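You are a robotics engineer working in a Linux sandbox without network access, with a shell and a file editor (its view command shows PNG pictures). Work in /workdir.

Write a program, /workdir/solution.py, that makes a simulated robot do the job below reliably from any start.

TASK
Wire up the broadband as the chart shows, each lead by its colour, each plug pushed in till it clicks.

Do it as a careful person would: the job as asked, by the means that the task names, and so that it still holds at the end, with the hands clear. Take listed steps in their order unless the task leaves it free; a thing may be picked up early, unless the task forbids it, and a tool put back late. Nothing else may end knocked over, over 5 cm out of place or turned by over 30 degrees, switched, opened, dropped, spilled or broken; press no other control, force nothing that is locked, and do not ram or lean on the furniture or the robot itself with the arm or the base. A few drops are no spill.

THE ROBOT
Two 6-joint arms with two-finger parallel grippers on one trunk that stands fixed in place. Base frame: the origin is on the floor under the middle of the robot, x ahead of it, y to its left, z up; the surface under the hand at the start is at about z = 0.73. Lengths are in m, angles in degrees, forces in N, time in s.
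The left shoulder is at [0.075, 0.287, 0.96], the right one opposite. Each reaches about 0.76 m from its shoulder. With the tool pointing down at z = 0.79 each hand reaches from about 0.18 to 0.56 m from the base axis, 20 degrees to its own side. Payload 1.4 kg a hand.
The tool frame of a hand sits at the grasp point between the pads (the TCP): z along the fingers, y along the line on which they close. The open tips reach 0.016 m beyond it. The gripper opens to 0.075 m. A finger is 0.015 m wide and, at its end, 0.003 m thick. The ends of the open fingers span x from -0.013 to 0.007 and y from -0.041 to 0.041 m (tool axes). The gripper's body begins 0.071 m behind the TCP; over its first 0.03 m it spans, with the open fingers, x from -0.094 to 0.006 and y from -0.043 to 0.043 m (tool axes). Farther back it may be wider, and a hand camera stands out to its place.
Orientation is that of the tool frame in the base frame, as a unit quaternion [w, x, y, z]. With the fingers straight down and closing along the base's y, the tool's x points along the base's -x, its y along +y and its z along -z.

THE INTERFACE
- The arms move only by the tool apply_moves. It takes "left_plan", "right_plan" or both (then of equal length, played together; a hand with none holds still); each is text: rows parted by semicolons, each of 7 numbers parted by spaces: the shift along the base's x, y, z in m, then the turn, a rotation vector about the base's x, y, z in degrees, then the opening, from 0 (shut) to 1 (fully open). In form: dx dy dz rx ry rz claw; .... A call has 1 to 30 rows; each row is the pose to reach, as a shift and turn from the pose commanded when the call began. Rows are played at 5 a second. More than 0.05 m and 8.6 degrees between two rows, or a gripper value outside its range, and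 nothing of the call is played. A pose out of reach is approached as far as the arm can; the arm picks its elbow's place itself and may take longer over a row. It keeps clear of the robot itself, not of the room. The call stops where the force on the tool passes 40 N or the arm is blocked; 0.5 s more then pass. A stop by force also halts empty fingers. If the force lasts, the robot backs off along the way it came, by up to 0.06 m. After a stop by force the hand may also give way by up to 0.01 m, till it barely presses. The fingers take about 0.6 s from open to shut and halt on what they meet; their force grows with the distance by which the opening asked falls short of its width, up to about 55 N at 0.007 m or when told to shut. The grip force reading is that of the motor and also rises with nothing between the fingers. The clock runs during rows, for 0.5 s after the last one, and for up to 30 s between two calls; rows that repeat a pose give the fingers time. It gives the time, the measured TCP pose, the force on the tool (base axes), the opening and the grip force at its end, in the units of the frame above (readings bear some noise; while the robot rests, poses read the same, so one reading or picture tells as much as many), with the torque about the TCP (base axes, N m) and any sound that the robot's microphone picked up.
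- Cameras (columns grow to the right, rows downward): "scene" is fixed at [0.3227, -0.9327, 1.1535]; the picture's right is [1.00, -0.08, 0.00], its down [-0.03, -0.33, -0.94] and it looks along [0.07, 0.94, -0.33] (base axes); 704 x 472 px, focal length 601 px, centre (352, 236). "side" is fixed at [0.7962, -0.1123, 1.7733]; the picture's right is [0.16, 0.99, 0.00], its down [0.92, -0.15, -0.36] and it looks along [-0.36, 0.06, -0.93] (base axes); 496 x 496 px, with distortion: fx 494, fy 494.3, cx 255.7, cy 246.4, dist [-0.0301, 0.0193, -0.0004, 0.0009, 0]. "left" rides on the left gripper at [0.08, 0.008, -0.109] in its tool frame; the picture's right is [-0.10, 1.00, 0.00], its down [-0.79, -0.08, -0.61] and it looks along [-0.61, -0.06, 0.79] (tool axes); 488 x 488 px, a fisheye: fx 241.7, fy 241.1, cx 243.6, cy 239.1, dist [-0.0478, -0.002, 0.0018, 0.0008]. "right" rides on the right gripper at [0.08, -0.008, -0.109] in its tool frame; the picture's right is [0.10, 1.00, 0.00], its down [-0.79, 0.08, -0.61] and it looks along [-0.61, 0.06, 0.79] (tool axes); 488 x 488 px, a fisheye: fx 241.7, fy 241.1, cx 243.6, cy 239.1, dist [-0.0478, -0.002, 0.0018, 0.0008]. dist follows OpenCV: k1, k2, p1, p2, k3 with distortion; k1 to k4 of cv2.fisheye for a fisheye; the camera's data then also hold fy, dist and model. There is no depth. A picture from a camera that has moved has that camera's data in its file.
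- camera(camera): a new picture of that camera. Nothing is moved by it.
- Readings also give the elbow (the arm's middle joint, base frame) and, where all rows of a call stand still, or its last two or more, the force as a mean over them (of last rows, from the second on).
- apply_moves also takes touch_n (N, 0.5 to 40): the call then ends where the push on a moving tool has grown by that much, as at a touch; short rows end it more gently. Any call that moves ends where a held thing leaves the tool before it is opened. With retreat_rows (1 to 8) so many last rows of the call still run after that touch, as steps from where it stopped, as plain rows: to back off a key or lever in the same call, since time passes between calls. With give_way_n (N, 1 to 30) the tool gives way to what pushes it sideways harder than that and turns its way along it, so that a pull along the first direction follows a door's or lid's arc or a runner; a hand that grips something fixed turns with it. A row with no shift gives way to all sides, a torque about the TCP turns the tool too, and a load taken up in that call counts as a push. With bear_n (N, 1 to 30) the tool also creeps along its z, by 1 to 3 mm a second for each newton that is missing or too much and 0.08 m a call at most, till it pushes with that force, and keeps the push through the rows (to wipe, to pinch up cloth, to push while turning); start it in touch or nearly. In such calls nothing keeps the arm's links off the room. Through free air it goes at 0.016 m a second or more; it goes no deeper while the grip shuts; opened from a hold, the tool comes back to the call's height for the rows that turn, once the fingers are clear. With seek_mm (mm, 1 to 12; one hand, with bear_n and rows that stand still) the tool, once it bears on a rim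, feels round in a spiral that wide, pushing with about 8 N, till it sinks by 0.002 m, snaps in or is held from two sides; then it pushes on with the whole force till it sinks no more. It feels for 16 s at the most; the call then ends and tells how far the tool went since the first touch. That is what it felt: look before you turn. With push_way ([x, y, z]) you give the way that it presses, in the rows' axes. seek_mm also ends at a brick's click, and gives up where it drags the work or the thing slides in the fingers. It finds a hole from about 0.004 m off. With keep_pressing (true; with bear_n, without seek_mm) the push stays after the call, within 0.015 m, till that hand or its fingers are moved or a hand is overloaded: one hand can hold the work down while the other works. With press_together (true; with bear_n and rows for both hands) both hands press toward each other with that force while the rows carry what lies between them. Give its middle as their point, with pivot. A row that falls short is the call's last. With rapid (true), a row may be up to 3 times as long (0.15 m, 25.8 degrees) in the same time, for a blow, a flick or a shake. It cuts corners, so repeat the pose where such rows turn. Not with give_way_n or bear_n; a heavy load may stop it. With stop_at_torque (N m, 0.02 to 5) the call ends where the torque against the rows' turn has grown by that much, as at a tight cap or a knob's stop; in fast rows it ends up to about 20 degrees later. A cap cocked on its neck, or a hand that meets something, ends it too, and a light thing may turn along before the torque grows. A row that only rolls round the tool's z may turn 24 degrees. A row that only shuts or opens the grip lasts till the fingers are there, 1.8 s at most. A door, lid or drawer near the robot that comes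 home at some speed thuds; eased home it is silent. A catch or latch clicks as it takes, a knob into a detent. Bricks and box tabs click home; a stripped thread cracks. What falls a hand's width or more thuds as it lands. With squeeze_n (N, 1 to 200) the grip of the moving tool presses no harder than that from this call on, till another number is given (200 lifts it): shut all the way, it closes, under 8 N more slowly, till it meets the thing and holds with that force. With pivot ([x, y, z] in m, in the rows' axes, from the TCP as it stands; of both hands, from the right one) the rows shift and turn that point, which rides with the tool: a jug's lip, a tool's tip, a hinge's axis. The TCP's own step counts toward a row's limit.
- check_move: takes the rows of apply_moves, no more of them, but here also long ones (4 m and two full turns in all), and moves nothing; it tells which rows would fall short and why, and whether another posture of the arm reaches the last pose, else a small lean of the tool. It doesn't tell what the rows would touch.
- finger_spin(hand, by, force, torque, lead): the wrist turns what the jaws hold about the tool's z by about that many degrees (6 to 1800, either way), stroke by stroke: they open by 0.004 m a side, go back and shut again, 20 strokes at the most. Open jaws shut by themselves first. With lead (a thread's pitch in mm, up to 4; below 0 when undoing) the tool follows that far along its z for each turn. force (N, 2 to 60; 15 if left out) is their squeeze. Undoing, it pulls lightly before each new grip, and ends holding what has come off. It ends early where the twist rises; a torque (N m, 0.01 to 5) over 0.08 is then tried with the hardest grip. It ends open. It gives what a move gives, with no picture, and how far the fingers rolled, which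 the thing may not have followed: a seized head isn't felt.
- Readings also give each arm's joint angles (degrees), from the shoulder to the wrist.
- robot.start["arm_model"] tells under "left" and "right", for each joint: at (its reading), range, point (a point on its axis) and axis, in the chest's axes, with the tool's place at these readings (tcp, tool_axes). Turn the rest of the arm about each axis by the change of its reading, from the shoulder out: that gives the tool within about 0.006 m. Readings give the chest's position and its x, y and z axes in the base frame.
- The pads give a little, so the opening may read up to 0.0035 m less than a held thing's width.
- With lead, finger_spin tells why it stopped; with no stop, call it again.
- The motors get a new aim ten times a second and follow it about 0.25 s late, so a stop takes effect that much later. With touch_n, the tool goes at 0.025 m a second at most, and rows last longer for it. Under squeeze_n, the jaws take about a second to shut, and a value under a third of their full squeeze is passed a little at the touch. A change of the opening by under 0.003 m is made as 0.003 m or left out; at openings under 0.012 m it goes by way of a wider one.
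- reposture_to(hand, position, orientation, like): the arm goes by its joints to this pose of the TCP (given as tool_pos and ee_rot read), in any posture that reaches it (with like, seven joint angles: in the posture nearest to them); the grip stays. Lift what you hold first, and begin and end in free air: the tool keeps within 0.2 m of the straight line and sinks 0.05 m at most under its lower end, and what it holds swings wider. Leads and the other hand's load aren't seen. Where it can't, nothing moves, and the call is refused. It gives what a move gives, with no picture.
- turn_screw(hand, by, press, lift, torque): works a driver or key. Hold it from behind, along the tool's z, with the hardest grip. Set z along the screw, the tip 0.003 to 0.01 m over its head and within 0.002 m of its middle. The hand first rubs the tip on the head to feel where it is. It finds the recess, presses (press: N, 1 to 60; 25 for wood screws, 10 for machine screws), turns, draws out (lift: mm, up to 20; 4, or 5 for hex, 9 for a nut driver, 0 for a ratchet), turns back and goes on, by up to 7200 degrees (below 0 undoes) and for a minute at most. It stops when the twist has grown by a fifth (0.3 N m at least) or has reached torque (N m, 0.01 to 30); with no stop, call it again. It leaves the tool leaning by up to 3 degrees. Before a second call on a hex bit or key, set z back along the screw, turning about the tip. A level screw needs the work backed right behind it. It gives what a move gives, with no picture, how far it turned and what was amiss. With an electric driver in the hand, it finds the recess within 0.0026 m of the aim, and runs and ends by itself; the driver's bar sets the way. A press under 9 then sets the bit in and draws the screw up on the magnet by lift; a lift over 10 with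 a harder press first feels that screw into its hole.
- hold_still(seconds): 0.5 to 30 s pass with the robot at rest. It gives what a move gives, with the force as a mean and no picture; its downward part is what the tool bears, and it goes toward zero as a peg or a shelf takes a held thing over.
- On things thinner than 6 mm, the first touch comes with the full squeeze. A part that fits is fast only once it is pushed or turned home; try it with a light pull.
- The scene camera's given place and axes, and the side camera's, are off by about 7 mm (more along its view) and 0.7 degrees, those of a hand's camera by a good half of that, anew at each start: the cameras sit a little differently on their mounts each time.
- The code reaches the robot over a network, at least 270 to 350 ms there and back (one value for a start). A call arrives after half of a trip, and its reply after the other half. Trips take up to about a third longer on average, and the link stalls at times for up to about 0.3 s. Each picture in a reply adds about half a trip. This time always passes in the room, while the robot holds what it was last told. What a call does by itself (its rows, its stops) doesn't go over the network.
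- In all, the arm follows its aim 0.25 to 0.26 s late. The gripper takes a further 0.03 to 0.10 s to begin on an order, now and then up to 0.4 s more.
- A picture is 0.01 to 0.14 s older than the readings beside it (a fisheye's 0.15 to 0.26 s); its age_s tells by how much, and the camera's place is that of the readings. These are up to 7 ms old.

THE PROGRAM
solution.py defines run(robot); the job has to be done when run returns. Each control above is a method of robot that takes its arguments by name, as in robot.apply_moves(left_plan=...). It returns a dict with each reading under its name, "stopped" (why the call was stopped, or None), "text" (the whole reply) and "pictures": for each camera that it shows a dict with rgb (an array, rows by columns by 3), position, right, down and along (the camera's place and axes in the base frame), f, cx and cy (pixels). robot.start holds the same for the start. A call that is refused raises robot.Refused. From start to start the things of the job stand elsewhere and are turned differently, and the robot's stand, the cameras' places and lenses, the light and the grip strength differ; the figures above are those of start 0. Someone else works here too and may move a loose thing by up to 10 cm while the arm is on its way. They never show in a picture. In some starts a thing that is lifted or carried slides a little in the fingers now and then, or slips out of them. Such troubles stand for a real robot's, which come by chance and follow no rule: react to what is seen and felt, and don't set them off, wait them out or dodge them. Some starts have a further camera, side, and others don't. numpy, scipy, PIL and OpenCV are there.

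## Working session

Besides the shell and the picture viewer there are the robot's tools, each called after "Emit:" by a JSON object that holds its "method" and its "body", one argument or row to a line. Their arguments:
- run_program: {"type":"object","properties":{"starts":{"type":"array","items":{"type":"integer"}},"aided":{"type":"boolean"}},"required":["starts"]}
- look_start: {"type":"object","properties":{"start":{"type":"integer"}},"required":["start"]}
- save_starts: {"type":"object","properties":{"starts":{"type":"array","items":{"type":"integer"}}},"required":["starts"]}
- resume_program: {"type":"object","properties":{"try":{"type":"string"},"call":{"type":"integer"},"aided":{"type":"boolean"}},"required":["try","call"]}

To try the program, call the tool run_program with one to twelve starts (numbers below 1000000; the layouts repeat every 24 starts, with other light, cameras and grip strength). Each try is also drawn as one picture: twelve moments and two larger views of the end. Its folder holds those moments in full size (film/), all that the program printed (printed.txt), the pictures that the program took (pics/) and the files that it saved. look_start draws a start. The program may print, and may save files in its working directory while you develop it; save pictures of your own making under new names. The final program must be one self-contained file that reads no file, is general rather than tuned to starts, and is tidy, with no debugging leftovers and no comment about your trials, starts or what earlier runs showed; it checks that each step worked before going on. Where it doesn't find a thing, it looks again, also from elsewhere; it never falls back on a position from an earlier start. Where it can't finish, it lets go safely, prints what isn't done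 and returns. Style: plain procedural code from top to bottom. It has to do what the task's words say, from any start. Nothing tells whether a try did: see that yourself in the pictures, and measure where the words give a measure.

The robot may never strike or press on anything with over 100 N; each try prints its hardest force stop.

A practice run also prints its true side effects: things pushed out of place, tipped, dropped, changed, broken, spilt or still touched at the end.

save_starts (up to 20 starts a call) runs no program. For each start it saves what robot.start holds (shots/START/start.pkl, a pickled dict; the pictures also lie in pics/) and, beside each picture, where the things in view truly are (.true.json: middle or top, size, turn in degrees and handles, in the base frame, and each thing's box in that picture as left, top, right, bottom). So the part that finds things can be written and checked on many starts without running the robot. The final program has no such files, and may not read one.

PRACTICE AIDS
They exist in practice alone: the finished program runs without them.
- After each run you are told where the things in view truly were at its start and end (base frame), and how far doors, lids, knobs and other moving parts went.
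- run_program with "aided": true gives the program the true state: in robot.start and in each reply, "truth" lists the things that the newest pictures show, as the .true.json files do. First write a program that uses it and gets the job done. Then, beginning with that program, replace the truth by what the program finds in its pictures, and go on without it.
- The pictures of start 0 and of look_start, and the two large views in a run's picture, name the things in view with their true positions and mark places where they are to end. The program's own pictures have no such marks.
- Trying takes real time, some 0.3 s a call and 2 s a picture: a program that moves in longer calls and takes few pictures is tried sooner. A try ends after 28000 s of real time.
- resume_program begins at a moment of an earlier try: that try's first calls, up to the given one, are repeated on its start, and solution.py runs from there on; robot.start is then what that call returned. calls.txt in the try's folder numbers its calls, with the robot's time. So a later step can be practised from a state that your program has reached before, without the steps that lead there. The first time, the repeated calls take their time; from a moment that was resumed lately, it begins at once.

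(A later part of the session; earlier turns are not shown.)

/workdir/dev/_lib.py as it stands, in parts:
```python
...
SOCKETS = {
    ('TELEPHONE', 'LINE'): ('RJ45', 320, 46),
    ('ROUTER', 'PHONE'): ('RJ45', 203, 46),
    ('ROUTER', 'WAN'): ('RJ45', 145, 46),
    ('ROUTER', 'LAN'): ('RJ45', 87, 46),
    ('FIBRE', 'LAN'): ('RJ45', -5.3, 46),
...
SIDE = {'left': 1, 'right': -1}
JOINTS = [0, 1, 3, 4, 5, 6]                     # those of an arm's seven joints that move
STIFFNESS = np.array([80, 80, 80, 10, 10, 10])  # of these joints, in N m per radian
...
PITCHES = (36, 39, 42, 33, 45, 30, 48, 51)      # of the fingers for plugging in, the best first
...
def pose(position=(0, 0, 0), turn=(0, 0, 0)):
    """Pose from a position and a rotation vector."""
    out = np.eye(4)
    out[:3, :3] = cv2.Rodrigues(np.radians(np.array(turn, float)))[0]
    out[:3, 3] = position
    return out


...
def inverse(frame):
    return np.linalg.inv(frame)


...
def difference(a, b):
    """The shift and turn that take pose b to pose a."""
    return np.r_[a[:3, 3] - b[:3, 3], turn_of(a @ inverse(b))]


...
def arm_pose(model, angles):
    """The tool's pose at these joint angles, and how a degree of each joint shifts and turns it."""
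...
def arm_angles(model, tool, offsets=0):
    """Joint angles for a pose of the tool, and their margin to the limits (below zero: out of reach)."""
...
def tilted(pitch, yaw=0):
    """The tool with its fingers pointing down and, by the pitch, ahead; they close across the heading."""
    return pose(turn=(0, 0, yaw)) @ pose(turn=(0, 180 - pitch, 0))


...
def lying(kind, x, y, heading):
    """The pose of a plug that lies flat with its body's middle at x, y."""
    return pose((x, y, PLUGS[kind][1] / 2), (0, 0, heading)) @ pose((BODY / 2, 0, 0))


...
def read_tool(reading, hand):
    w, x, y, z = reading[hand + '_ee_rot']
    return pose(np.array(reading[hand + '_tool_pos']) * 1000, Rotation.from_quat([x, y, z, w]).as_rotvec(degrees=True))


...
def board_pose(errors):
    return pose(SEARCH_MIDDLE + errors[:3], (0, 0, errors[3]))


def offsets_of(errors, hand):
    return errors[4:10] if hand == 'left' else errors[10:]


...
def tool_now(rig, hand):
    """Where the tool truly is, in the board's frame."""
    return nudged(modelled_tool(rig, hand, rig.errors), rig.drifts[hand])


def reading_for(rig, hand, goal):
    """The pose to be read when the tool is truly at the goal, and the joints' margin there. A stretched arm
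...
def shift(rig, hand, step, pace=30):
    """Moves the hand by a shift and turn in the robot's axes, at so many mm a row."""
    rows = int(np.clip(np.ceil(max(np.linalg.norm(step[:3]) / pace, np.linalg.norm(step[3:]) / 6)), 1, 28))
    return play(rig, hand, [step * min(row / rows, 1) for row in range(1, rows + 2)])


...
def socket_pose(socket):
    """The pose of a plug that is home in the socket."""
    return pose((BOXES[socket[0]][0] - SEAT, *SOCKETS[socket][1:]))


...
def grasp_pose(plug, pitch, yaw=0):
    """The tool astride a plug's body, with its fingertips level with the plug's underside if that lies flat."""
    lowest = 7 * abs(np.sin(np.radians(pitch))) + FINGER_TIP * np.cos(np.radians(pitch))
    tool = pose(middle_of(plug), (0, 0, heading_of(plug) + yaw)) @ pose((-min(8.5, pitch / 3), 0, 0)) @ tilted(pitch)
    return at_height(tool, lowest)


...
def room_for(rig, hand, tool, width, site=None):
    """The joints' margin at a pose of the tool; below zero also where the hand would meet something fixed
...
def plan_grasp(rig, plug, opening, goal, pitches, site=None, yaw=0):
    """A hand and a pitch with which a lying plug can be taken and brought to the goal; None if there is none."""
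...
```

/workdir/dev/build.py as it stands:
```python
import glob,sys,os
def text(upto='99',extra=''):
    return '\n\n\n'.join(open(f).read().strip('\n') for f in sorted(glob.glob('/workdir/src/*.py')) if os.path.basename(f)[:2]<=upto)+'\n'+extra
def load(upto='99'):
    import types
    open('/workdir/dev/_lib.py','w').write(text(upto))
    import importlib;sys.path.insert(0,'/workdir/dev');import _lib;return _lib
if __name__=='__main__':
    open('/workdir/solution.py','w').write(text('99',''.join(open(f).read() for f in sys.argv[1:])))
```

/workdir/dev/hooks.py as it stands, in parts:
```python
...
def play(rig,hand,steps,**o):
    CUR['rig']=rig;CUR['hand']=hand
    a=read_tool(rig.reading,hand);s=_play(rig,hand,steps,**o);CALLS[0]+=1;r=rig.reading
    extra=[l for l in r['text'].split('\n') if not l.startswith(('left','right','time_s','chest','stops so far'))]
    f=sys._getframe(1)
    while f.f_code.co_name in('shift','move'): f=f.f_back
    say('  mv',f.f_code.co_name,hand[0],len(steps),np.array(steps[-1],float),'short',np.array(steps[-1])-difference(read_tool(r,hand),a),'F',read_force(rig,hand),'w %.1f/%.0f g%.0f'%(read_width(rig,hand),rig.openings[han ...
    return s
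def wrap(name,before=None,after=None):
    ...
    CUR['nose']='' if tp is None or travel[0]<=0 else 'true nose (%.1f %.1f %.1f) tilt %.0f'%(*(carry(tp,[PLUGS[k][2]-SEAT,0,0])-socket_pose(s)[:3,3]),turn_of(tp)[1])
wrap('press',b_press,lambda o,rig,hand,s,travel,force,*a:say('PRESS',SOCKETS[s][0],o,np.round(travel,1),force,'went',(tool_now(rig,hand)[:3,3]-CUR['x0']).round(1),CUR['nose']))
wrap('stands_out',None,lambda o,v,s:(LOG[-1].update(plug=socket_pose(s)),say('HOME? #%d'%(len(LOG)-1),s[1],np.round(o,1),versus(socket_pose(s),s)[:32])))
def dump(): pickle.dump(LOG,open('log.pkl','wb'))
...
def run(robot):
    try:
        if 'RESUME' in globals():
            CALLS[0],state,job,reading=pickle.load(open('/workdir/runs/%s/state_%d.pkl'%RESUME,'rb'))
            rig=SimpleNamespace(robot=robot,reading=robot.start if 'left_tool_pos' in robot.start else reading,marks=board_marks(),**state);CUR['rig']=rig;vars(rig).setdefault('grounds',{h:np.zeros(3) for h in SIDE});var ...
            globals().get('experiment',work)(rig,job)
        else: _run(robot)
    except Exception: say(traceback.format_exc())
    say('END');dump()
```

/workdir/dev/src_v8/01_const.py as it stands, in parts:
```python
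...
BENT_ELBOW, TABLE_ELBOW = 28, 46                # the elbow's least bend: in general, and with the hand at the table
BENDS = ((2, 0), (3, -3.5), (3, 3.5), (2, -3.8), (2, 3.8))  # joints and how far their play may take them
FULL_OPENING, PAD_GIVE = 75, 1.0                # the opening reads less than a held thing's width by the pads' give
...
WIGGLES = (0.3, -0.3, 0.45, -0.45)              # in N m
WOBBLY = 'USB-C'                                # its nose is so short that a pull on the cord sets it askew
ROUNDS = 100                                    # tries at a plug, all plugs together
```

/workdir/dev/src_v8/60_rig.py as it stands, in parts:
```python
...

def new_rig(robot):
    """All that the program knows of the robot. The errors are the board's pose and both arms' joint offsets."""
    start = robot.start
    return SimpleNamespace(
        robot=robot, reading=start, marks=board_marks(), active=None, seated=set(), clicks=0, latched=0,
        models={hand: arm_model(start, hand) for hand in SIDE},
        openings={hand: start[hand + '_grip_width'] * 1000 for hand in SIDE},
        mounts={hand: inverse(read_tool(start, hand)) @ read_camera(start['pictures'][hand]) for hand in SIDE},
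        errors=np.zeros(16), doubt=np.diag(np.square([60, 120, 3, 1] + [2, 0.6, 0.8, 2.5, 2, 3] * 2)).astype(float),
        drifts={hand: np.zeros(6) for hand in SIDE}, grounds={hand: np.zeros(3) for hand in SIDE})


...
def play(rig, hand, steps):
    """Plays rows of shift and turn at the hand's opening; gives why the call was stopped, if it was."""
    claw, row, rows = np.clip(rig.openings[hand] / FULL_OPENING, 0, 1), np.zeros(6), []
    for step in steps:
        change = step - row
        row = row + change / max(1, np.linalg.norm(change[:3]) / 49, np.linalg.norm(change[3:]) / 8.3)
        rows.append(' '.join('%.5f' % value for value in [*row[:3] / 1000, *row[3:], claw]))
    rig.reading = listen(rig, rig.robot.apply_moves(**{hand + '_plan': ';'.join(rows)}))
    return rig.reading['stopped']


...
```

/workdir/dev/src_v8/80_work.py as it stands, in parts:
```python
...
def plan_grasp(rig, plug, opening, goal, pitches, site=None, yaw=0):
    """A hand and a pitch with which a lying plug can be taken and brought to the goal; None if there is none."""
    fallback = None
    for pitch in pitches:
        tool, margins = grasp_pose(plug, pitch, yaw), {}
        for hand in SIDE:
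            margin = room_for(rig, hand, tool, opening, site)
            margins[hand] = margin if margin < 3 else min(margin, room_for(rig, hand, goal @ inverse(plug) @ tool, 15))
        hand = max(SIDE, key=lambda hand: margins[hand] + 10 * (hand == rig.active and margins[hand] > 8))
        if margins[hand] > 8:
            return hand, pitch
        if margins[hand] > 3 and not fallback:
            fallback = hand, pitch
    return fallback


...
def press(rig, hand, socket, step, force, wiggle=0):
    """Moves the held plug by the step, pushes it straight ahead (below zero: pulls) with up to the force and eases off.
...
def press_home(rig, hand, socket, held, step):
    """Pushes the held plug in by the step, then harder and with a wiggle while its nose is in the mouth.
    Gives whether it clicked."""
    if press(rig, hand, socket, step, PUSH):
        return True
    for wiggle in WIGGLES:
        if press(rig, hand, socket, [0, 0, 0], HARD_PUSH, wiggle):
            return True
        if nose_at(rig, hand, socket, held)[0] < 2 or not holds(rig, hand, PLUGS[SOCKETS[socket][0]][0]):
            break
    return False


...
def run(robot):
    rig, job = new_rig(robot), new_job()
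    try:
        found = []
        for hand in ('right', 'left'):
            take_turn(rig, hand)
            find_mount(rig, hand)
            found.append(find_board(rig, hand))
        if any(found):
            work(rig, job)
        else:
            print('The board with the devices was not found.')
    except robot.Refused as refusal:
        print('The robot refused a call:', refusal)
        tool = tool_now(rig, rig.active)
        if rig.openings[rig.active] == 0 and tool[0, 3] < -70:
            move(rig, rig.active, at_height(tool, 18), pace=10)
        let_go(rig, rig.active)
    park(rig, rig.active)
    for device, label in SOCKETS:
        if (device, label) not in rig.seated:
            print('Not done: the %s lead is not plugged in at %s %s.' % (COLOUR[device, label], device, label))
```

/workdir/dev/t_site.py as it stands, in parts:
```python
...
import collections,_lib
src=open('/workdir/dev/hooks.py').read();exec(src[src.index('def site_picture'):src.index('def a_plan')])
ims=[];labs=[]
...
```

```bash
cd /workdir/dev; cat > t_goal.py <<'E'
import pickle,glob,sys,re,numpy as np
import build;globals().update(vars(build.load()))
np.set_printoptions(precision=1,suppress=True,linewidth=200)
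for d,i in (('032_start130',118),('019_start34',-1),('032_start126',-1),('024_start55',-1)):
    L=pickle.load(open('../runs/%s/log.pkl'%d,'rb'));e=L[i]
    rig=SimpleNamespace(reading=e['r'],**e['state']);print(d,rig.errors)
    for s in (('FIBRE','POWER'),('FIBRE','LAN'),('DRIVE','LAN'),('ROUTER','LAN')):
      for h in SIDE:
        out=[]
        for p in (30,36,42,45,48,51,54,57,60,63,66):
            plug=lying(SOCKETS[s][0],-100,0,0);t=socket_pose(s)@inverse(plug)@grasp_pose(plug,p)
            m=room_for(rig,h,t,15);a=arm_angles(rig.models[h],reading_for(rig,h,t)[0])[0]
            out.append('%d:%.0f%s'%(p,a[2],'x' if m==-1 else ''))
        if a[2]>20: print('  ',s,h,*out)
E
python t_goal.py; grep "POWER" ../runs/019_start34/log.txt | head; grep -B12 "PRESS barrel" ../runs/019_start34/log.txt | grep LOOK | tail -2
```

```text
032_start130 [  6.7 118.1  -1.7   1.   -1.3   0.3  -0.1  -1.   -1.1   0.2   0.1  -0.6   1.1  -4.   -1.6   0.8]
   ('FIBRE', 'POWER') left 30:29 36:18 42:14 45:36 48:45 51:52 54:58 57:62 60:66 63:70 66:73
   ('FIBRE', 'POWER') right 30:26 36:31 42:-4 45:-2 48:14 51:34 54:43 57:49 60:54 63:58 66:62
   ('FIBRE', 'LAN') left 30:28 36:28 42:50 45:57 48:63 51:68 54:72 57:76 60:79 63:82 66:84
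   ('FIBRE', 'LAN') right 30:29 36:33 42:-3 45:-1 48:1 51:4 54:10 57:18 60:18 63:32 66:39
   ('DRIVE', 'LAN') left 30:-4 36:30 42:49 45:55 48:60 51:64 54:68 57:72 60:75 63:78 66:80
   ('DRIVE', 'LAN') right 30:73 36:82 42:90 45:93 48:97 51:100 54:103 57:105 60:107 63:110 66:111
   ('ROUTER', 'LAN') left 30:90 36:98 42:105 45:109 48:112 51:115 54:117 57:120 60:122 63:124 66:125
   ('ROUTER', 'LAN') right 30:6 36:11 42:17 45:19 48:22 51:25 54:28 57:11 60:26 63:35 66:41
019_start34 [  6.3 115.4  -3.4   0.6  -1.2   0.5  -0.1  -1.1  -1.3   0.1  -0.1  -0.7   2.1  -4.5  -1.7   0.6]
   ('FIBRE', 'POWER') left 30:23 36:29 42:14 45:36 48:45 51:52 54:58 57:62 60:66 63:70 66:73
   ('FIBRE', 'POWER') right 30:11 36:12 42:19 45:23 48:14 51:31 54:40 57:47 60:52 63:56 66:60
   ('FIBRE', 'LAN') left 30:26 36:28 42:50 45:57 48:63 51:67 54:72 57:75 60:79 63:82 66:84
   ('FIBRE', 'LAN') right 30:9 36:10 42:12 45:16 48:19 51:22 54:28 57:-1 60:14 63:28 66:36
   ('DRIVE', 'LAN') left 30:5 36:30 42:49 45:55 48:60 51:65 54:69 57:72 60:75 63:78 66:80
   ('DRIVE', 'LAN') right 30:71 36:80 42:88 45:92 48:95 51:98 54:101 57:104 60:106 63:108 66:110
   ('ROUTER', 'LAN') left 30:90 36:98 42:105 45:109 48:112 51:115 54:117 57:120 60:122 63:124 66:125
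   ('ROUTER', 'LAN') right 30:11 36:3 42:19 45:22 48:24 51:27 54:24 57:8 60:20 63:31 66:38
032_start126 [-2.6 31.5 -3.1  2.2 -2.1 -0.3  1.6  1.7  0.6 -0.2  1.7 -0.1  0.6 -2.5 -1.5  1.5]
   ('FIBRE', 'POWER') left 30:7 36:8 42:9 45:16 48:20 51:27 54:3 57:14 60:31 63:39 66:44
   ('FIBRE', 'POWER') right 30:-2 36:34 42:53 45:59 48:65 51:69 54:73 57:77 60:80 63:83 66:85
   ('FIBRE', 'LAN') left 30:9 36:21 42:22 45:14 48:34 51:43 54:49 57:54 60:59 63:62 66:66
   ('FIBRE', 'LAN') right 30:-5 36:-1 42:31 45:42 48:50 51:56 54:61 57:65 60:69 63:72 66:75
   ('DRIVE', 'LAN') left 30:9 36:6 42:19 45:22 48:25 51:30 54:-1 57:14 60:27 63:36 66:41
   ('DRIVE', 'LAN') right 30:90 36:98 42:105 45:108 48:111 51:114 54:117 57:119 60:122 63:123 66:125
   ('ROUTER', 'LAN') left 30:78 36:87 42:94 45:97 48:101 51:103 54:106 57:109 60:111 63:113 66:114
   ('ROUTER', 'LAN') right 30:8 36:40 42:54 45:60 48:64 51:69 54:72 57:76 60:79 63:81 66:84
024_start55 [-3.8 55.6  1.4 -0.3 -0.6 -0.5  0.5  0.1 -1.8  5.8 -0.2  1.4 -2.7  4.1  1.5 -2.1]
   ('FIBRE', 'POWER') left 30:2 36:8 42:15 45:18 48:25 51:25 54:38 57:45 60:51 63:55 66:59
   ('FIBRE', 'POWER') right 30:21 36:29 42:52 45:59 48:64 51:69 54:74 57:78 60:81 63:84 66:86
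   ('FIBRE', 'LAN') left 30:-1 36:6 42:29 45:41 48:49 51:55 54:60 57:65 60:69 63:72 66:75
   ('FIBRE', 'LAN') right 30:-5 36:-1 42:18 45:34 48:45 51:52 54:58 57:63 60:67 63:71 66:73
   ('DRIVE', 'LAN') left 30:24 36:28 42:8 45:10 48:29 51:39 54:46 57:51 60:55 63:59 66:63
   ('DRIVE', 'LAN') right 30:92 36:100 42:108 45:111 48:114 51:117 54:119 57:122 60:124 63:126 66:128
   ('ROUTER', 'LAN') left 30:84 36:92 42:99 45:103 48:106 51:109 54:112 57:114 60:116 63:118 66:120
   ('ROUTER', 'LAN') right 30:17 36:21 42:40 45:48 48:54 51:59 54:64 57:68 60:71 63:74 66:77
[32 43s] SEEN black ('FIBRE', 'POWER') [-220. -190.] -15 [('white', 165.5)]
[178 326s] GUESS ('FIBRE', 'POWER') [-167. -306.] -42
[178 326s] SEEN black ('FIBRE', 'POWER') [-167. -306.] -42 []
[361 650s] ==== WIRE black ('FIBRE', 'POWER') [-167. -306.] -42
[379 685s] ==== RESULT black ('FIBRE', 'POWER') shifted
[379 685s] ==== WIRE black ('FIBRE', 'POWER') [-129. -304.] -31
[396 730s] ==== RESULT black ('FIBRE', 'POWER') shifted
[568 1012s] SEEN black ('FIBRE', 'POWER') [-125. -366.] 161 []
[568 1012s] ==== WIRE black ('FIBRE', 'POWER') [-125. -366.] 161
[594 1058s] HOME? #150 POWER [-0.2  4.7] true-est nose [-0.    0.72  0.  
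[586 1044s] LOOK #148 look right marks 2 tool [ 64.44 -57.44  58.19] corr [0. 0. 0. 0. 0. 0.] sd [0.14 0.33 0.12 0.11 0.16 0.19]
[588 1046s] LOOK #149 look right marks 2 tool [ 67.03 -60.47  56.82] corr [ 0.  0.  0. -0. -0.  0.] sd [0.14 0.32 0.1  0.1  0.15 0.2 ]
```

```bash
cd /workdir; cat > dev/x5.py <<'E'

RESUME=('032_start130',468)
def experiment(rig,job):
    L=pickle.load(open('/workdir/runs/032_start130/log.pkl','rb'));vars(rig).update(L[122]['state']);hand='right';socket=('FIBRE','POWER')
    def show(t):
        r=rig.reading;print(t,r['right_joint angles'],tool_now(rig,hand)[:3,3].round(1),r['right_contact_force'],r['right_torque'],r.get('stopped'),[l for l in r.get('text','').split('\n') if 'heard' in l])
    show('start')
    model, angles = rig.models[hand], np.array(rig.reading[hand + '_joint angles'])[JOINTS]
    tool, axes = tool_now(rig, hand), board_pose(rig.errors)[:3, :3]
    slopes = arm_pose(model, angles + offsets_of(rig.errors, hand))[1]
    lever = axes @ (socket_pose(socket)[:3, 3] - tool[:3, 3]);way = axes[:, 0]
    per_newton = (np.degrees(slopes[:3]).T @ way + slopes[3:].T @ np.cross(lever, way)) / 1000
    start=arm_pose(model,angles)[0];print('bends at 28',np.degrees(28*per_newton/STIFFNESS))
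    for top in (14,22,28):
        rows=[difference(arm_pose(model,angles+np.degrees(p*per_newton/STIFFNESS))[0],start) for p in np.r_[np.linspace(0,top,8),top,top]]
        a0=read_tool(rig.reading,hand)
        play(rig,hand,rows);show('F%d cmd %s'%(top,rows[-1].round(0)))
        for k in range(2):
            rig.reading=rig.robot.hold_still(seconds=1);show('  hold')
        shift(rig,hand,difference(a0,read_tool(rig.reading,hand)),10);show('  back')
        rig.reading=rig.robot.hold_still(seconds=1);show('  hold')
E
python dev/build.py dev/hooks.py dev/x5.py
```

```text
(no output)
```

Emit:
{"method": "resume_program", "body": {
  "try": "032_start130",
  "call": 491,
  "aided": true
}}

```text
start 130: the program ran to its end; ended at 871 s after 15 calls; force stops 1, the hardest at 40 N; side effects: net black lead a is still touched; picture: runs/034_start130/film.png
truly, at the start (base frame, m): yellow lead middle [0.362, 0.042, 0.732]; yellow plug middle [0.459, 0.124, 0.736], turned -66.0 degrees; yellow plug middle [0.498, 0.036, 0.736], turned -66.0 degrees; blue lead middle [0.335, 0.304, 0.733]; blue plug middle [0.458, 0.323, 0.737], turned -107.0 degrees; blue plug middle [0.45, 0.229, 0.736], turned -104.0 degrees; black lead middle [0.221, -0.156, 0.727]; black plug middle [0.34, -0.121, 0.737], turned -103.0 degrees; black plug middle [0.34, -0.219, 0.736], turned -97.0 degrees; red lead middle [0.354, 0.397, 0.733]; red plug middle [0.467, 0.465, 0.736], turned -79.0 degrees; red plug middle [0.483, 0.372, 0.736], turned -82.0 degrees; white lead middle [0.286, -0.061, 0.733]; white plug middle [0.414, -0.009, 0.735], turned -84.0 degrees; white plug middle [0.398, -0.107, 0.734], turned -87.0 degrees; thumb nut middle [0.33,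 -0.5, 0.741], turned -90.0 degrees
truly, at the end (base frame, m): yellow lead middle [0.492, 0.118, 0.75]; yellow plug middle [0.547, 0.215, 0.776], turned -90.0 degrees; yellow plug middle [0.649, 0.065, 0.776], turned -90.0 degrees; blue lead middle [0.441, 0.042, 0.748]; blue plug middle [0.547, 0.157, 0.776], turned -90.0 degrees; blue plug middle [0.547, -0.076, 0.776], turned -91.0 degrees; black lead middle [0.495, -0.097, 0.764]; black plug middle [0.647, 0.012, 0.777], turned -92.0 degrees; black plug middle [0.546, -0.222, 0.776], turned -90.0 degrees; red lead middle [0.473, 0.257, 0.756]; red plug middle [0.547, 0.389, 0.776], turned -88.0 degrees; red plug middle [0.547, 0.273, 0.776], turned -88.0 degrees; white lead middle [0.451, -0.192, 0.756]; white plug middle [0.545, -0.278, 0.776], turned -91.0 degrees; white plug middle [0.544, -0.133, 0.776], turned -90.0 degrees; wiring chart middle [0.846, 0.082, 0.837], turned -91.0 degrees
start [33.2, 83.3, 0.0, 24.0, 28.9, 116.4, 21.6] [ 82.8 -55.1  55.4] [-7.1, -6.0, 1.4] [0.1, -0.13, -0.04] None []
bends at 28 [ -6.26  -3.11  -3.65 -26.74   8.24  -0.38]
F14 cmd [ 62. -19.  70.   6. -16.  -6.] [33.1, 84.5, 0.0, 21.8, 29.3, 116.2, 21.2] [ 85.4 -54.2  55.9] [-3.4, -1.5, 0.1] [0.06, -0.04, 0.05] stopped in row 10 (right hand): the arm was blocked; the commanded pose is now the measured one []
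  hold [33.1, 84.5, 0.0, 21.7, 29.3, 116.2, 21.2] [ 85.3 -53.8  56.1] [-4.5, -1.9, 0.2] [0.05, -0.09, -0.02] None []
  hold [33.1, 84.5, 0.0, 21.7, 29.3, 116.2, 21.2] [ 85.3 -53.8  56.1] [-4.3, -2.2, 0.8] [0.08, -0.08, 0.09] None []
  back [33.1, 84.2, 0.0, 22.2, 29.4, 116.4, 21.4] [ 84.6 -54.4  56.2] [-0.9, -0.5, -0.7] [-0.06, 0.08, 0.06] None []
  hold [33.1, 84.2, 0.0, 22.2, 29.4, 116.4, 21.4] [ 84.6 -54.4  56.3] [-2.0, -0.9, 1.1] [-0.01, 0.0, 0.09] None []
F22 cmd [ 90. -36. 115.  10. -24. -10.] [32.6, 85.3, 0.0, 20.6, 29.9, 115.2, 21.6] [ 87.  -56.8  53.5] [5.8, 3.3, -5.8] [-0.01, 0.0, 0.12] stopped in row 10 (right hand): the arm was blocked; the commanded pose is now the measured one ['heard: snap']
  hold [32.8, 84.6, 0.0, 21.7, 28.6, 115.4, 21.6] [ 88.3 -53.9  56.6] [2.1, 1.3, -3.2] [0.02, -0.02, 0.11] None []
  hold [32.8, 84.6, 0.0, 21.7, 28.6, 115.4, 21.6] [ 88.3 -53.9  56.6] [2.4, 1.8, -3.6] [0.01, 0.02, 0.08] None []
  back [33.1, 85.9, 0.0, 18.5, 31.0, 116.5, 21.5] [ 86.9 -53.1  58.9] [-5.9, -3.3, -0.2] [0.16, -0.23, 0.16] None []
  hold [33.1, 85.5, 0.0, 19.3, 31.5, 116.5, 21.5] [ 84.3 -55.7  56.6] [-4.8, -3.7, -3.7] [0.1, -0.21, 0.14] None []
F28 cmd [106. -52. 150.  13. -31. -13.] [33.5, 86.5, 0.0, 10.2, 37.2, 119.4, 20.7] [ 90.3 -56.4  95.7] [-8.4, 4.5, 8.4] [0.24, -0.45, 0.21] None []
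  hold [34.2, 81.9, 0.0, 8.8, 33.3, 122.1, 19.8] [106.6 -45.1 172.4] [-12.0, 4.4, 17.7] [-0.19, 0.09, 0.3] None []
  hold [34.9, 79.4, 0.0, 6.0, 27.9, 124.8, 19.5] [117.9 -36.  241. ] [-16.0, 4.7, 22.5] [-0.91, 0.73, 0.03] None []
  back [34.7, 84.6, 0.0, 13.2, 32.2, 124.0, 19.8] [ 96.2 -50.5 112.5] [-14.4, 6.0, 16.3] [-0.23, -0.12, -0.04] None []
  hold [35.0, 86.3, 0.0, 18.9, 34.3, 124.3, 19.3] [ 71.9 -64.7  50.4] [-10.1, -5.9, 0.3] [-0.06, -0.16, 0.05] stopped (right hand): the force on the tool passed its limit at 40 N (the readings are from after the stop); the commanded pose is now the measured one []
```

```bash
cd /workdir; python - <<'E'
import re
p='src/80_work.py';s=open(p).read()
old='''    fallback = None
    for pitch in pitches:
        tool, margins = grasp_pose(plug, pitch, yaw), {}
        for hand in SIDE:
            margin = room_for(rig, hand, tool, opening, site)
            margins[hand] = margin if margin < 3 else min(margin, room_for(rig, hand, goal @ inverse(plug) @ tool, 15))
'''
new='''    fallback, spare = None, PUSH_ELBOW * (goal[2, 3] > 35)
    for pitch in pitches:
        tool, margins = grasp_pose(plug, pitch, yaw), {}
        for hand in SIDE:
            margins[hand] = room_for(rig, hand, tool, opening, site)
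            if margins[hand] > 3:
                margins[hand] = min(margins[hand], room_for(rig, hand, goal @ inverse(plug) @ tool, 15) - spare)
'''
assert old in s;open(p,'w').write(s.replace(old,new))
p='src/01_const.py';s=open(p).read()
old="BENDS = (("
new="PUSH_ELBOW = 10                                 # bend to spare at a socket, as a push straightens the arm\nBENDS = (("
assert s.count(old)==1;open(p,'w').write(s.replace(old,new))
E
cat > dev/x6.py <<'E'

RESUME=('032_start130',468)
def experiment(rig,job):
    L=pickle.load(open('/workdir/runs/032_start130/log.pkl','rb'));vars(rig).update(L[123]['state']);hand='right';rig.openings[hand]=28
    def show(t):
        r=rig.reading;print(t,r['right_joint angles'],tool_now(rig,hand)[:3,3].round(1),r['right_contact_force'],r.get('stopped'),[l for l in r.get('text','').split('\n') if 'heard' in l])
    show('start')
    for k in range(2):
        goal=reading_for(rig,hand,pose((-40,-60,130))@tilted(40))[0]
        x,y,z,w=Rotation.from_matrix(goal[:3,:3]).as_quat()
        try:
            rig.reading=rig.robot.reposture_to(hand=hand,position=(goal[:3,3]/1000).tolist(),orientation=[w,x,y,z]);show('reposture')
        except rig.robot.Refused as e: print('refused',e)
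        if not rig.reading.get('stopped'): return
    for step in ([0,0,40,0,0,0],[-20,-12,45,0,0,0],[0,0,0,0,8,0]):
        for o in ({'give_way_n':5},{}):
            rows=';'.join(' '.join('%.4f'%v for v in [*np.array(step[:3])*f/1000,*np.array(step[3:])*f,0.4]) for f in (0.5,1,1))
            rig.reading=rig.robot.apply_moves(right_plan=rows,**o);show('%s %s'%(step,o))
E
python dev/build.py dev/hooks.py dev/x6.py; sed -n 308,358p src/80_work.py
```

```text
def shifts(rig, job, socket, site, least_arc):
    """Ways to shift a plug along the table, the best first: where to grip, how thick it is there, how high to keep
    the fingertips, where to take that place, and where the plug then lies. With a least arc, the plug is pulled out
    that far by its cord."""
    plug, kind, options = site.plug, SOCKETS[socket][0], []
    width, _, nose, *_ = PLUGS[kind]
    on_top = all(arc > 110 for arc, _ in job.covers.get(socket, []))
    for hold, thickness, lift, arc, cost in grips_for(rig, site, kind, least_arc):
        layer = site.high_room if lift else site.room
        free = room_about(site, layer, hold, -BODY / 2 - 9, -BODY / 2 + 9, thickness + PLAYS[1] + 8)
        covered = lift and room_about(site, site.room, plug, -BODY, 0, width - 4) < 1
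        cost += 25 * (free < 1 or covered) - min(free, 6) / 2 + sum(15 for miss in job.misses if apart(hold, miss) < 12)
        height, hindrances = (22, site.air) if on_top and not arc else (min(4 + arc / 8, 12), site.high_room)
        for step in steps_round((25, 45, 70, 100, 140)[:4 + bool(arc)]):
            goal, length = step @ hold, np.linalg.norm(step[:3, 3])
            place = middle_of(goal)
            if not arc:
                turn = np.clip(np.clip(heading_of(hold), -25, 25) - heading_of(hold), -90, 90)
                goal = lying(kind, *place[:2], heading_of(hold) + turn)
                spot = goal @ inverse(hold) @ plug
                pull = strain(rig, job, socket, boot_of(spot))
            elif step[:2, 3] @ hold[:2, 0] < -0.4 * length and apart(plug, goal) > arc + 35:
                spot = trailing(kind, place + (arc + 25) * unit(middle_of(plug) - place), place)
                pull = strain(rig, job, socket, place[:2], arc)
            else:
                continue
            crossing = (6 if arc else 14) * (room_along(site, hindrances, hold, step, thickness + 6) < 2)
            gain = min(room_about(site, site.room, spot, -BODY - 4, nose, width + PLAYS[1] + 8), 14)
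            short = max(least_arc + 50 - apart(plug, spot), 0) if least_arc else 0
            short += max(middle_of(spot)[0] + 70, TABLE_EDGE + 60 - middle_of(spot)[0], 0)
            short += 30 * (not should_show(site.table, spot))
            effort = abs(length - 25 * job.visits[socket]) / 15 + crossing + pull / 3 + short / 4 + cost
            worth = 1.5 * gain - 20 * (gain < 1) - effort
            options.append((worth, hold, thickness, lift, pose((0, 0, height)) @ goal, spot))
    return [option[1:] for option in sorted(options, key=lambda option: -option[0])]


def plan_shift(rig, socket, site, options):
    """The first of the ways to shift a plug that a hand can go; if possible one to where the plug can then be taken,
    best of all even if its cord turns it back."""
    kind = SOCKETS[socket][0]

    def workable(plug):
        return plan_grasp(rig, plug, PLUGS[kind][0] + PLAYS[1], socket_pose(socket), (36, 45), site)

    best = (option for option in options[:40]
            if workable(option[4]) and workable(trailing(kind, middle_of(option[4]), site.cord[:10][-1])))
    good = (option for option in options[:150] if workable(option[4]))
    for hold, thickness, lift, goal, spot in itertools.chain(best, good, options[:400]):
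        for yaw in (0, 180):
```

Emit:
{"method": "resume_program", "body": {
  "try": "032_start130",
  "call": 497,
  "aided": true
}}

```text
start 130: the program ran to its end; ended at 914 s after 8 calls; force stops 9, the hardest at 40 N; side effects: none; picture: runs/035_start130/film.png
truly, at the start (base frame, m): yellow lead middle [0.362, 0.042, 0.732]; yellow plug middle [0.459, 0.124, 0.736], turned -66.0 degrees; yellow plug middle [0.498, 0.036, 0.736], turned -66.0 degrees; blue lead middle [0.335, 0.304, 0.733]; blue plug middle [0.458, 0.323, 0.737], turned -107.0 degrees; blue plug middle [0.45, 0.229, 0.736], turned -104.0 degrees; black lead middle [0.221, -0.156, 0.727]; black plug middle [0.34, -0.121, 0.737], turned -103.0 degrees; black plug middle [0.34, -0.219, 0.736], turned -97.0 degrees; red lead middle [0.354, 0.397, 0.733]; red plug middle [0.467, 0.465, 0.736], turned -79.0 degrees; red plug middle [0.483, 0.372, 0.736], turned -82.0 degrees; white lead middle [0.286, -0.061, 0.733]; white plug middle [0.414, -0.009, 0.735], turned -84.0 degrees; white plug middle [0.398, -0.107, 0.734], turned -87.0 degrees; thumb nut middle [0.33, -0.5, 0.741], turned -90.0 degrees
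truly, at the end (base frame, m): yellow lead middle [0.492, 0.118, 0.75]; yellow plug middle [0.547, 0.215, 0.776], turned -90.0 degrees; yellow plug middle [0.649, 0.065, 0.776], turned -90.0 degrees; blue lead middle [0.441, 0.042, 0.747]; blue plug middle [0.547, 0.157, 0.776], turned -90.0 degrees; blue plug middle [0.547, -0.076, 0.776], turned -91.0 degrees; black lead middle [0.495, -0.098, 0.763]; black plug middle [0.647, 0.012, 0.776], turned -92.0 degrees; black plug middle [0.546, -0.222, 0.776], turned -90.0 degrees; red lead middle [0.473, 0.257, 0.756]; red plug middle [0.547, 0.389, 0.776], turned -88.0 degrees; red plug middle [0.547, 0.273, 0.776], turned -88.0 degrees; white lead middle [0.451, -0.193, 0.756]; white plug middle [0.545, -0.278, 0.776], turned -91.0 degrees; white plug middle [0.544, -0.133, 0.776], turned -90.0 degrees; wiring chart middle [0.846, 0.082, 0.837], turned -91.0 degrees
start [38.4, 88.0, 0.0, 22.5, 25.9, 138.5, 22.9] [ 67.  -59.8  40.9] [-70.0, -53.9, 26.1] None []
reposture [38.5, 88.8, 0.0, 22.7, 26.8, 138.7, 23.2] [ 61.5 -62.5  29.9] [-63.7, -51.4, 25.5] stopped (right hand): the force on the tool passed its limit at 40 N (the readings are from after the stop); the commanded pose is now the measured one []
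reposture [38.7, 89.5, 0.0, 21.2, 27.6, 138.8, 23.2] [ 61.  -59.8  30.5] [-50.2, -39.0, 23.8] stopped (right hand): the force on the tool passed its limit at 40 N (the readings are from after the stop); the commanded pose is now the measured one []
[0, 0, 40, 0, 0, 0] {'give_way_n': 5} [38.4, 89.3, 0.0, 21.7, 27.9, 139.1, 23.8] [ 60.8 -64.5  28.6] [-53.8, -42.0, 21.2] stopped in row 1 (right hand): the force on the tool passed its limit at 40 N (the readings are from after the stop); the commanded pose is now the measured one []
[0, 0, 40, 0, 0, 0] {} [38.5, 88.7, 0.0, 23.5, 27.2, 139.2, 23.8] [ 59.  -65.1  26.2] [-74.6, -59.6, 27.0] stopped in row 1 (right hand): the force on the tool passed its limit at 40 N (the readings are from after the stop); the commanded pose is now the measured one []
[-20, -12, 45, 0, 0, 0] {'give_way_n': 5} [38.5, 88.7, 0.0, 23.5, 27.2, 139.2, 23.8] [ 59.  -65.4  26. ] [-84.2, -67.9, 29.6] stopped in row 1 (right hand): the force on the tool passed its limit at 40 N (the readings are from after the stop); the commanded pose is now the measured one []
[-20, -12, 45, 0, 0, 0] {} [38.5, 88.7, 0.0, 23.5, 27.2, 139.2, 23.8] [ 59.  -65.5  25.9] [-85.1, -68.5, 29.5] stopped in row 1 (right hand): the force on the tool passed its limit at 40 N (the readings are from after the stop); the commanded pose is now the measured one []
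[0, 0, 0, 0, 8, 0] {'give_way_n': 5} [38.5, 88.7, 0.0, 23.5, 27.2, 139.2, 23.8] [ 59.  -65.4  26. ] [-85.2, -69.4, 28.2] stopped in row 1 (right hand): the force on the tool passed its limit at 40 N (the readings are from after the stop); the commanded pose is now the measured one []
[0, 0, 0, 0, 8, 0] {} [38.5, 88.7, 0.0, 23.5, 27.2, 139.2, 23.8] [ 59.  -65.5  26. ] [-85.1, -68.8, 28.6] stopped in row 1 (right hand): the force on the tool passed its limit at 40 N (the readings are from after the stop); the commanded pose is now the measured one []
```

```bash
cd /workdir/dev; cat > t_goal2.py <<'E'
import pickle,glob,sys,re,numpy as np
import build;globals().update(vars(build.load()))
for d,i,s in (('032_start130',118,('FIBRE','POWER')),('024_start55',-1,('FIBRE','LAN')),('032_start126',-1,('FIBRE','LAN'))):
    L=pickle.load(open('../runs/%s/log.pkl'%d,'rb'));e=L[i]
    rig=SimpleNamespace(reading=e['r'],**e['state']);rig.drifts={h:np.zeros(6) for h in SIDE};rig.seated=set();rig.active=None;print(d,s)
    Y=range(-330,61,30) if s[1]=='POWER' else range(-210,301,45)
    for hd in (0,30,-30):
      print('hd%3d'%hd,*['%4d'%y for y in Y])
      for x in (-60,-110,-160,-210):
        out=[]
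        for y in Y:
            p=plan_grasp(rig,lying(SOCKETS[s][0],x,y,hd),22,socket_pose(s),PITCHES);out.append(' %s%d'%(p[0][0],p[1]) if p else '   .')
        print('%5d'%x,*out)
      if s[1]!='POWER': break
E
python t_goal2.py
```

```text
032_start130 ('FIBRE', 'POWER')
hd  0 -330 -300 -270 -240 -210 -180 -150 -120  -90  -60  -30    0   30   60
  -60    .    .    .    .  l51  l51  l51  l51  l51  l51  l51  l51  l51  l51
 -110    .    .    .  l51  l51  l51  l51  l51  l51  l51  l51  l51  l51  l51
 -160    .    .    .  l51  l51  l51  l51  l51  l51  l51  l51  l51  l51  l51
 -210    .    .    .    .    .    .    .    .    .    .    .    .    .    .
hd 30 -330 -300 -270 -240 -210 -180 -150 -120  -90  -60  -30    0   30   60
  -60    .    .    .    .    .    .    .    .  l51  l51  l51  l51  l51  l51
 -110    .    .    .    .    .    .    .  l51  l51  l51  l51  l51  l51  l51
 -160    .    .    .    .    .    .  l51  l51  l51  l51  l51  l51  l51  l51
 -210    .    .    .    .    .    .  l51  l51  l51  l51  l51  l51  l51  l51
hd-30 -330 -300 -270 -240 -210 -180 -150 -120  -90  -60  -30    0   30   60
  -60    .    .  l51  l51  l51  l51  l51  l51  l51  l51  l51  l51  l51  l51
 -110    .  l51  l51  l51  l51  l51  l51  l51  l51  l51  l51  l51  l51  l51
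 -160  l51  l51  l51  l51  l51  l51  l51  l51  l51  l51  l51  l51  l51  l51
 -210  l51  l51  l51  l51  l51  l51  l51  l51  l51  l51  l51  l51  l51  l51
024_start55 ('FIBRE', 'LAN')
hd  0 -210 -165 -120  -75  -30   15   60  105  150  195  240  285
  -60  r51  r51  l48  l48  l48  l48  l48  l48  l48  l48  l48  l48
 -110  r51  l48  l48  l48  l48  l48  l48  l48  l48  l48  l48  l48
 -160  r51  l48  l48  l48  l48  l48  l48  l48  l48  l48  l48  l48
 -210    .    .    .    .    .    .    .    .    .    .    .    .
032_start126 ('FIBRE', 'LAN')
hd  0 -210 -165 -120  -75  -30   15   60  105  150  195  240  285
  -60  r48  r48  r48  r48  r48  r48  r48  r48  r48  l51  l51  l51
 -110  r48  r48  r48  r48  r48  r48  r48  r48  r48  l51  l51  l51
 -160  r48  r48  r48  r48  r48  r48  r48  r48  r48  r48  l51  l51
 -210    .    .    .    .    .    .    .    .    .    .    .    .
```

```bash
cd /workdir; python - <<'E'
import glob
for f in sorted(glob.glob('runs/0[123]*/log.txt')):
    n=m=0
    for l in open(f):
        if '  mv ' in l:
            n=n+1 if 'stopped' in l else 0;m=max(m,n)
    if m>1: print(f,m)
E
python - <<'E'
def sub(p,old,new):
    s=open(p).read();assert s.count(old)==1,(p,old);open(p,'w').write(s.replace(old,new))
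c='/workdir/src/01_const.py';w='/workdir/src/80_work.py';r='/workdir/src/60_rig.py'
sub(c,"PUSH_ELBOW = 10                                 # bend","PUSH_ELBOW = 7                                  # bend")
sub(c,"ROUNDS = 100 ","STUCK = 7                                       # so many stopped moves in a row mean that an arm is stuck\nROUNDS = 100 ")
sub(r,"seated=set(), clicks=0, latched=0,","seated=set(), clicks=0, latched=0, stops=0,")
sub(r,"""    return rig.reading['stopped']
""","""    rig.stops = rig.stops + 1 if rig.reading['stopped'] else 0
    if rig.stops == STUCK:
        raise RuntimeError('the %s arm is stuck' % hand)
    return rig.reading['stopped']
""")
sub(r,'''def new_rig(robot):''','''def read_joints(rig, hand):
    return np.array(rig.reading[hand + '_joint angles'])[JOINTS]


def new_rig(robot):''')
sub(r,"rig.models[hand], np.array(rig.reading[hand + '_joint angles'])[JOINTS]\n    error","rig.models[hand], read_joints(rig, hand)\n    error")
sub(w,"rig.models[hand], np.array(rig.reading[hand + '_joint angles'])[JOINTS]","rig.models[hand], read_joints(rig, hand)")
sub(w,"""    except robot.Refused as refusal:
        print('The robot refused a call:', refusal)
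""","""    except (robot.Refused, RuntimeError) as trouble:
        print('The work was broken off:', trouble)
""")
sub(w,'''    """Pushes the held plug in by the step, then harder and with a wiggle while its nose is in the mouth.
    Gives whether it clicked."""''','''    """Pushes the held plug in by the step, then harder and with a wiggle while its nose is in the mouth, but never
    so with a stretched arm. Gives whether it clicked."""''')
sub(w,'''    for wiggle in WIGGLES:
        if press(''','''    for wiggle in WIGGLES:
        if read_joints(rig, hand)[2] < BENT_ELBOW:
            break
        if press(''')
sub(w,"socket_pose(socket), (36, 45), site)","socket_pose(socket), (36, 45, 51), site)")
sub(w,'''    best of all even if its cord turns it back."""''','''    best of all even if its cord turns it back; else one toward its socket."""''')
sub(w,'''    for hold, thickness, lift, goal, spot in itertools.chain(best, good, options[:400]):''','''    nearer = sorted(options[:25], key=lambda option: abs(option[4][1, 3] - SOCKETS[socket][1]))
    for hold, thickness, lift, goal, spot in itertools.chain(best, good, nearer, options[25:400]):''')
h='/workdir/dev/hooks.py'
sub(h,"vars(rig).setdefault('clicks',0);","vars(rig).setdefault('clicks',0);vars(rig).setdefault('stops',0);")
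sub(h,"""CUR['nose']))
wrap('stands_out'""","""CUR['nose'],'elbow',read_joints(rig,hand)[2]))
wrap('stands_out'""")
E
python dev/build.py; python dev/lint.py | grep -v "undefined top"; awk -F'[][ ]' '$2>=300 && $2<=322' runs/032_start130/log.txt | cut -c1-230 | sed 's/  */ /g'; cd dev; python v2.py "[('032_start130',[71,73,74,76,77,78,91,94,96])]" full
```

```text
runs/019_start34/log.txt 2
runs/027_start55/log.txt 2
runs/032_start130/log.txt 53
unused top: ['run']
long: [] lines 1838
[300 510s] mv let_go l 6 [ 2.1 -0.5 68.81 -0.21 -0.63 -0.06] short [-0.2 -0.7 1.01 0.25 -0.05 -0.12] F [-0.9 -0.1 -1.5] w 40.3/40 g0 
[300 510s] ==== RESULT red ('ROUTER', 'PHONE') shifted
[300 510s] ORDER redR 7.3 blaL 8.6 bluL 15.9
[300 510s] ==== WIRE red ('ROUTER', 'PHONE') [-37. 91.] 25
[301 512s] mv look_from l 6 [ 28.51 10.65 31.14 -1. 2.32 -24.88] short [-1.49 1.45 -5.26 -0.23 0.57 -0.08] F [-2.5 0.8 -0.5] w 74.9/75 g0 
[302 512s] LOOK #76 inspect left marks 17 tool [-36.31 88.29 135.04] corr [-1.11 -1.44 -0.25 -0.05 0.08 -0.1 ]
[302 512s] INSPECT #76 left True [-40. 94.] 27 true-est nose [ 0.65 0.02 -0.5 ] pitch/yaw [0. 0.] covers [('yellow', 91.5), ('blue', 50.5)]
[302 512s] ORDER redR 10.1 blaL 11.4 bluL 15.6
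[303 516s] mv look_from l 7 [-11.66 2.55 -35.33 5.62 -23.82 26.27] short [ 0.74 -0.25 3.87 0.09 -0.79 0.36] F [ 0.3 -0.3 0. ] w 31.2/31 g0 
[304 516s] LOOK #77 take_plug left marks 12 tool [-47.96 92.23 96.05] corr [ 0.66 1.39 -0.09 0.07 -0.11 -0.1 ]
[305 518s] mv set_astride l 4 [ 0.79 -1.5 -54.66 0.13 -0.66 0.45] short [-2.71 0.6 -3.76 0.41 0.82 0.04] F [ 0.7 -0.3 0.3] w 31.2/31 g0 
[306 520s] mv set_astride l 2 [ -2.65 0.57 -19.74 0.41 0.82 0.04] short [ 1.35 -0.83 -1.14 -0.13 -0.05 0.04] F [0. 0.6 1.2] w 31.2/31 g0 
[307 521s] mv set_astride l 4 [ 1.39 -0.84 -11.63 -0.13 -0.05 0.04] short [ 1.19 -0.44 -3.03 -0.24 -0.08 0.01] F [-3.4 2.2 2.9] w 31.0/31 g0 
[308 523s] mv set_grip l 2 [0. 0. 0. 0. 0. 0.] short [-2.3 1.5 0. 0.51 0.5 -0.04] F [-2. 0.6 1.1] w 14.2/0 g50 
[308 523s] GRIP left width 14.2 pitch 36 off [ 1.14 -1.07 1.59]
[309 525s] mv rise l 6 [-0.3 0.12 82.03 0. -0. -0. ] short [ 1.9 -1.98 8.23 -0.45 -0.89 0.16] F [-0.4 0.3 -1.1] w 0.0/0 g38 ['stopped in row 6 (left hand): the held thing left the tool; the commanded pose is now the
[310 527s] mv push_home l 7 [-15.58 110.42 8.02 -5.31 19.93 -26.25] short [ 0.02 0.12 -1.98 -0.29 0.43 -0.49] F [-5.5 0.4 0.6] w 0.0/0 g38 
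[311 529s] mv push_home l 4 [ 0.18 0.11 -41.09 -0.26 0.47 -0.46] short [-1.42 1.21 0.11 0.13 -0.23 0.05] F [ 0.5 -1.5 0.3] w 0.0/0 g39 
[312 530s] mv set_grip l 2 [0. 0. 0. 0. 0. 0.] short [ 0.9 0. 1.4 -0.06 -0.23 0.45] F [-0.4 0.1 -0.1] w 13.0/13 g0 
[313 532s] mv let_go l 4 [-15.16 0.17 40.58 0. -0. 0. ] short [ 0.44 -1.73 1.48 0. 0.11 0. ] F [ 6.5 -0.6 -0.6] w 13.0/13 g0 
[314 534s] mv look_from l 5 [ 41.34 -0.76 0.2 -0.14 -20.37 0.49] short [ 1.54 0.14 0.4 0.2 -0.51 -0.08] F [ 0.6 -0.2 0.1] w 31.0/31 g0 
[315 534s] LOOK #78 is_home left marks 18 tool [-39.09 201.77 99.44] corr [-0.04 -1.08 -0.15 -0.33 0.19 0.02]
[315 534s] HOME? #78 PHONE [4.8 1. ] true-est nose [-24.6 -65.45 -40
[316 536s] mv set_astride l 3 [ 16.65 1.06 -15.75 0.54 -0.69 -0.07] short [ 1.05 1.26 -1.55 0.18 0.03 -0.06] F [-1.3 0.6 1. ] w 31.0/31 g0 
[317 537s] mv set_astride l 2 [ 1.12 1.25 -17.54 0.18 0.03 -0.06] short [-3.58 0.85 -2.94 -0.04 0.65 -0.12] F [-0.1 -0.4 1.4] w 31.0/31 g0 
[318 539s] mv set_astride l 5 [ -3.54 0.85 -13.43 -0.04 0.65 -0.12] short [-0.04 -0.55 0.17 -0.22 0.14 0.05] F [-0.2 0. 0.5] w 31.0/31 g0 
[319 540s] mv set_grip l 2 [0. 0. 0. 0. 0. 0.] short [ 0.4 -0.6 0.9 -0. -0.33 -0. ] F [-0.5 -0.1 0.9] w 0.0/0 g38 
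[319 540s] GRIP left width 0.0 pitch 36 off [-0.36 1.14 -2.58]
[320 542s] mv set_grip l 2 [0. 0. 0. 0. 0. 0.] short [0. 0.1 0.4 0. 0.22 0. ] F [ 0.6 0.3 -0.1] w 13.0/13 g0 
[321 544s] mv let_go l 5 [-15.18 0.16 44.26 0. -0. -0. ] short [ 0.52 -1.44 2.56 -0.03 -0.11 0.11] F [ 1.6 -0.1 -0.3] w 13.0/13 g0 
[321 544s] NOT HOME ('ROUTER', 'PHONE')
[321 544s] ==== RESULT red ('ROUTER', 'PHONE') lost
[322 546s] mv look_from l 6 [ -88.76 -153.43 78.78 0.01 22.66 0.24] short [ 1.04 1.07 -1.82 -0.14 -0.12 0.23] F [-1.2 0.9 0.1] w 74.9/75 g0 
```

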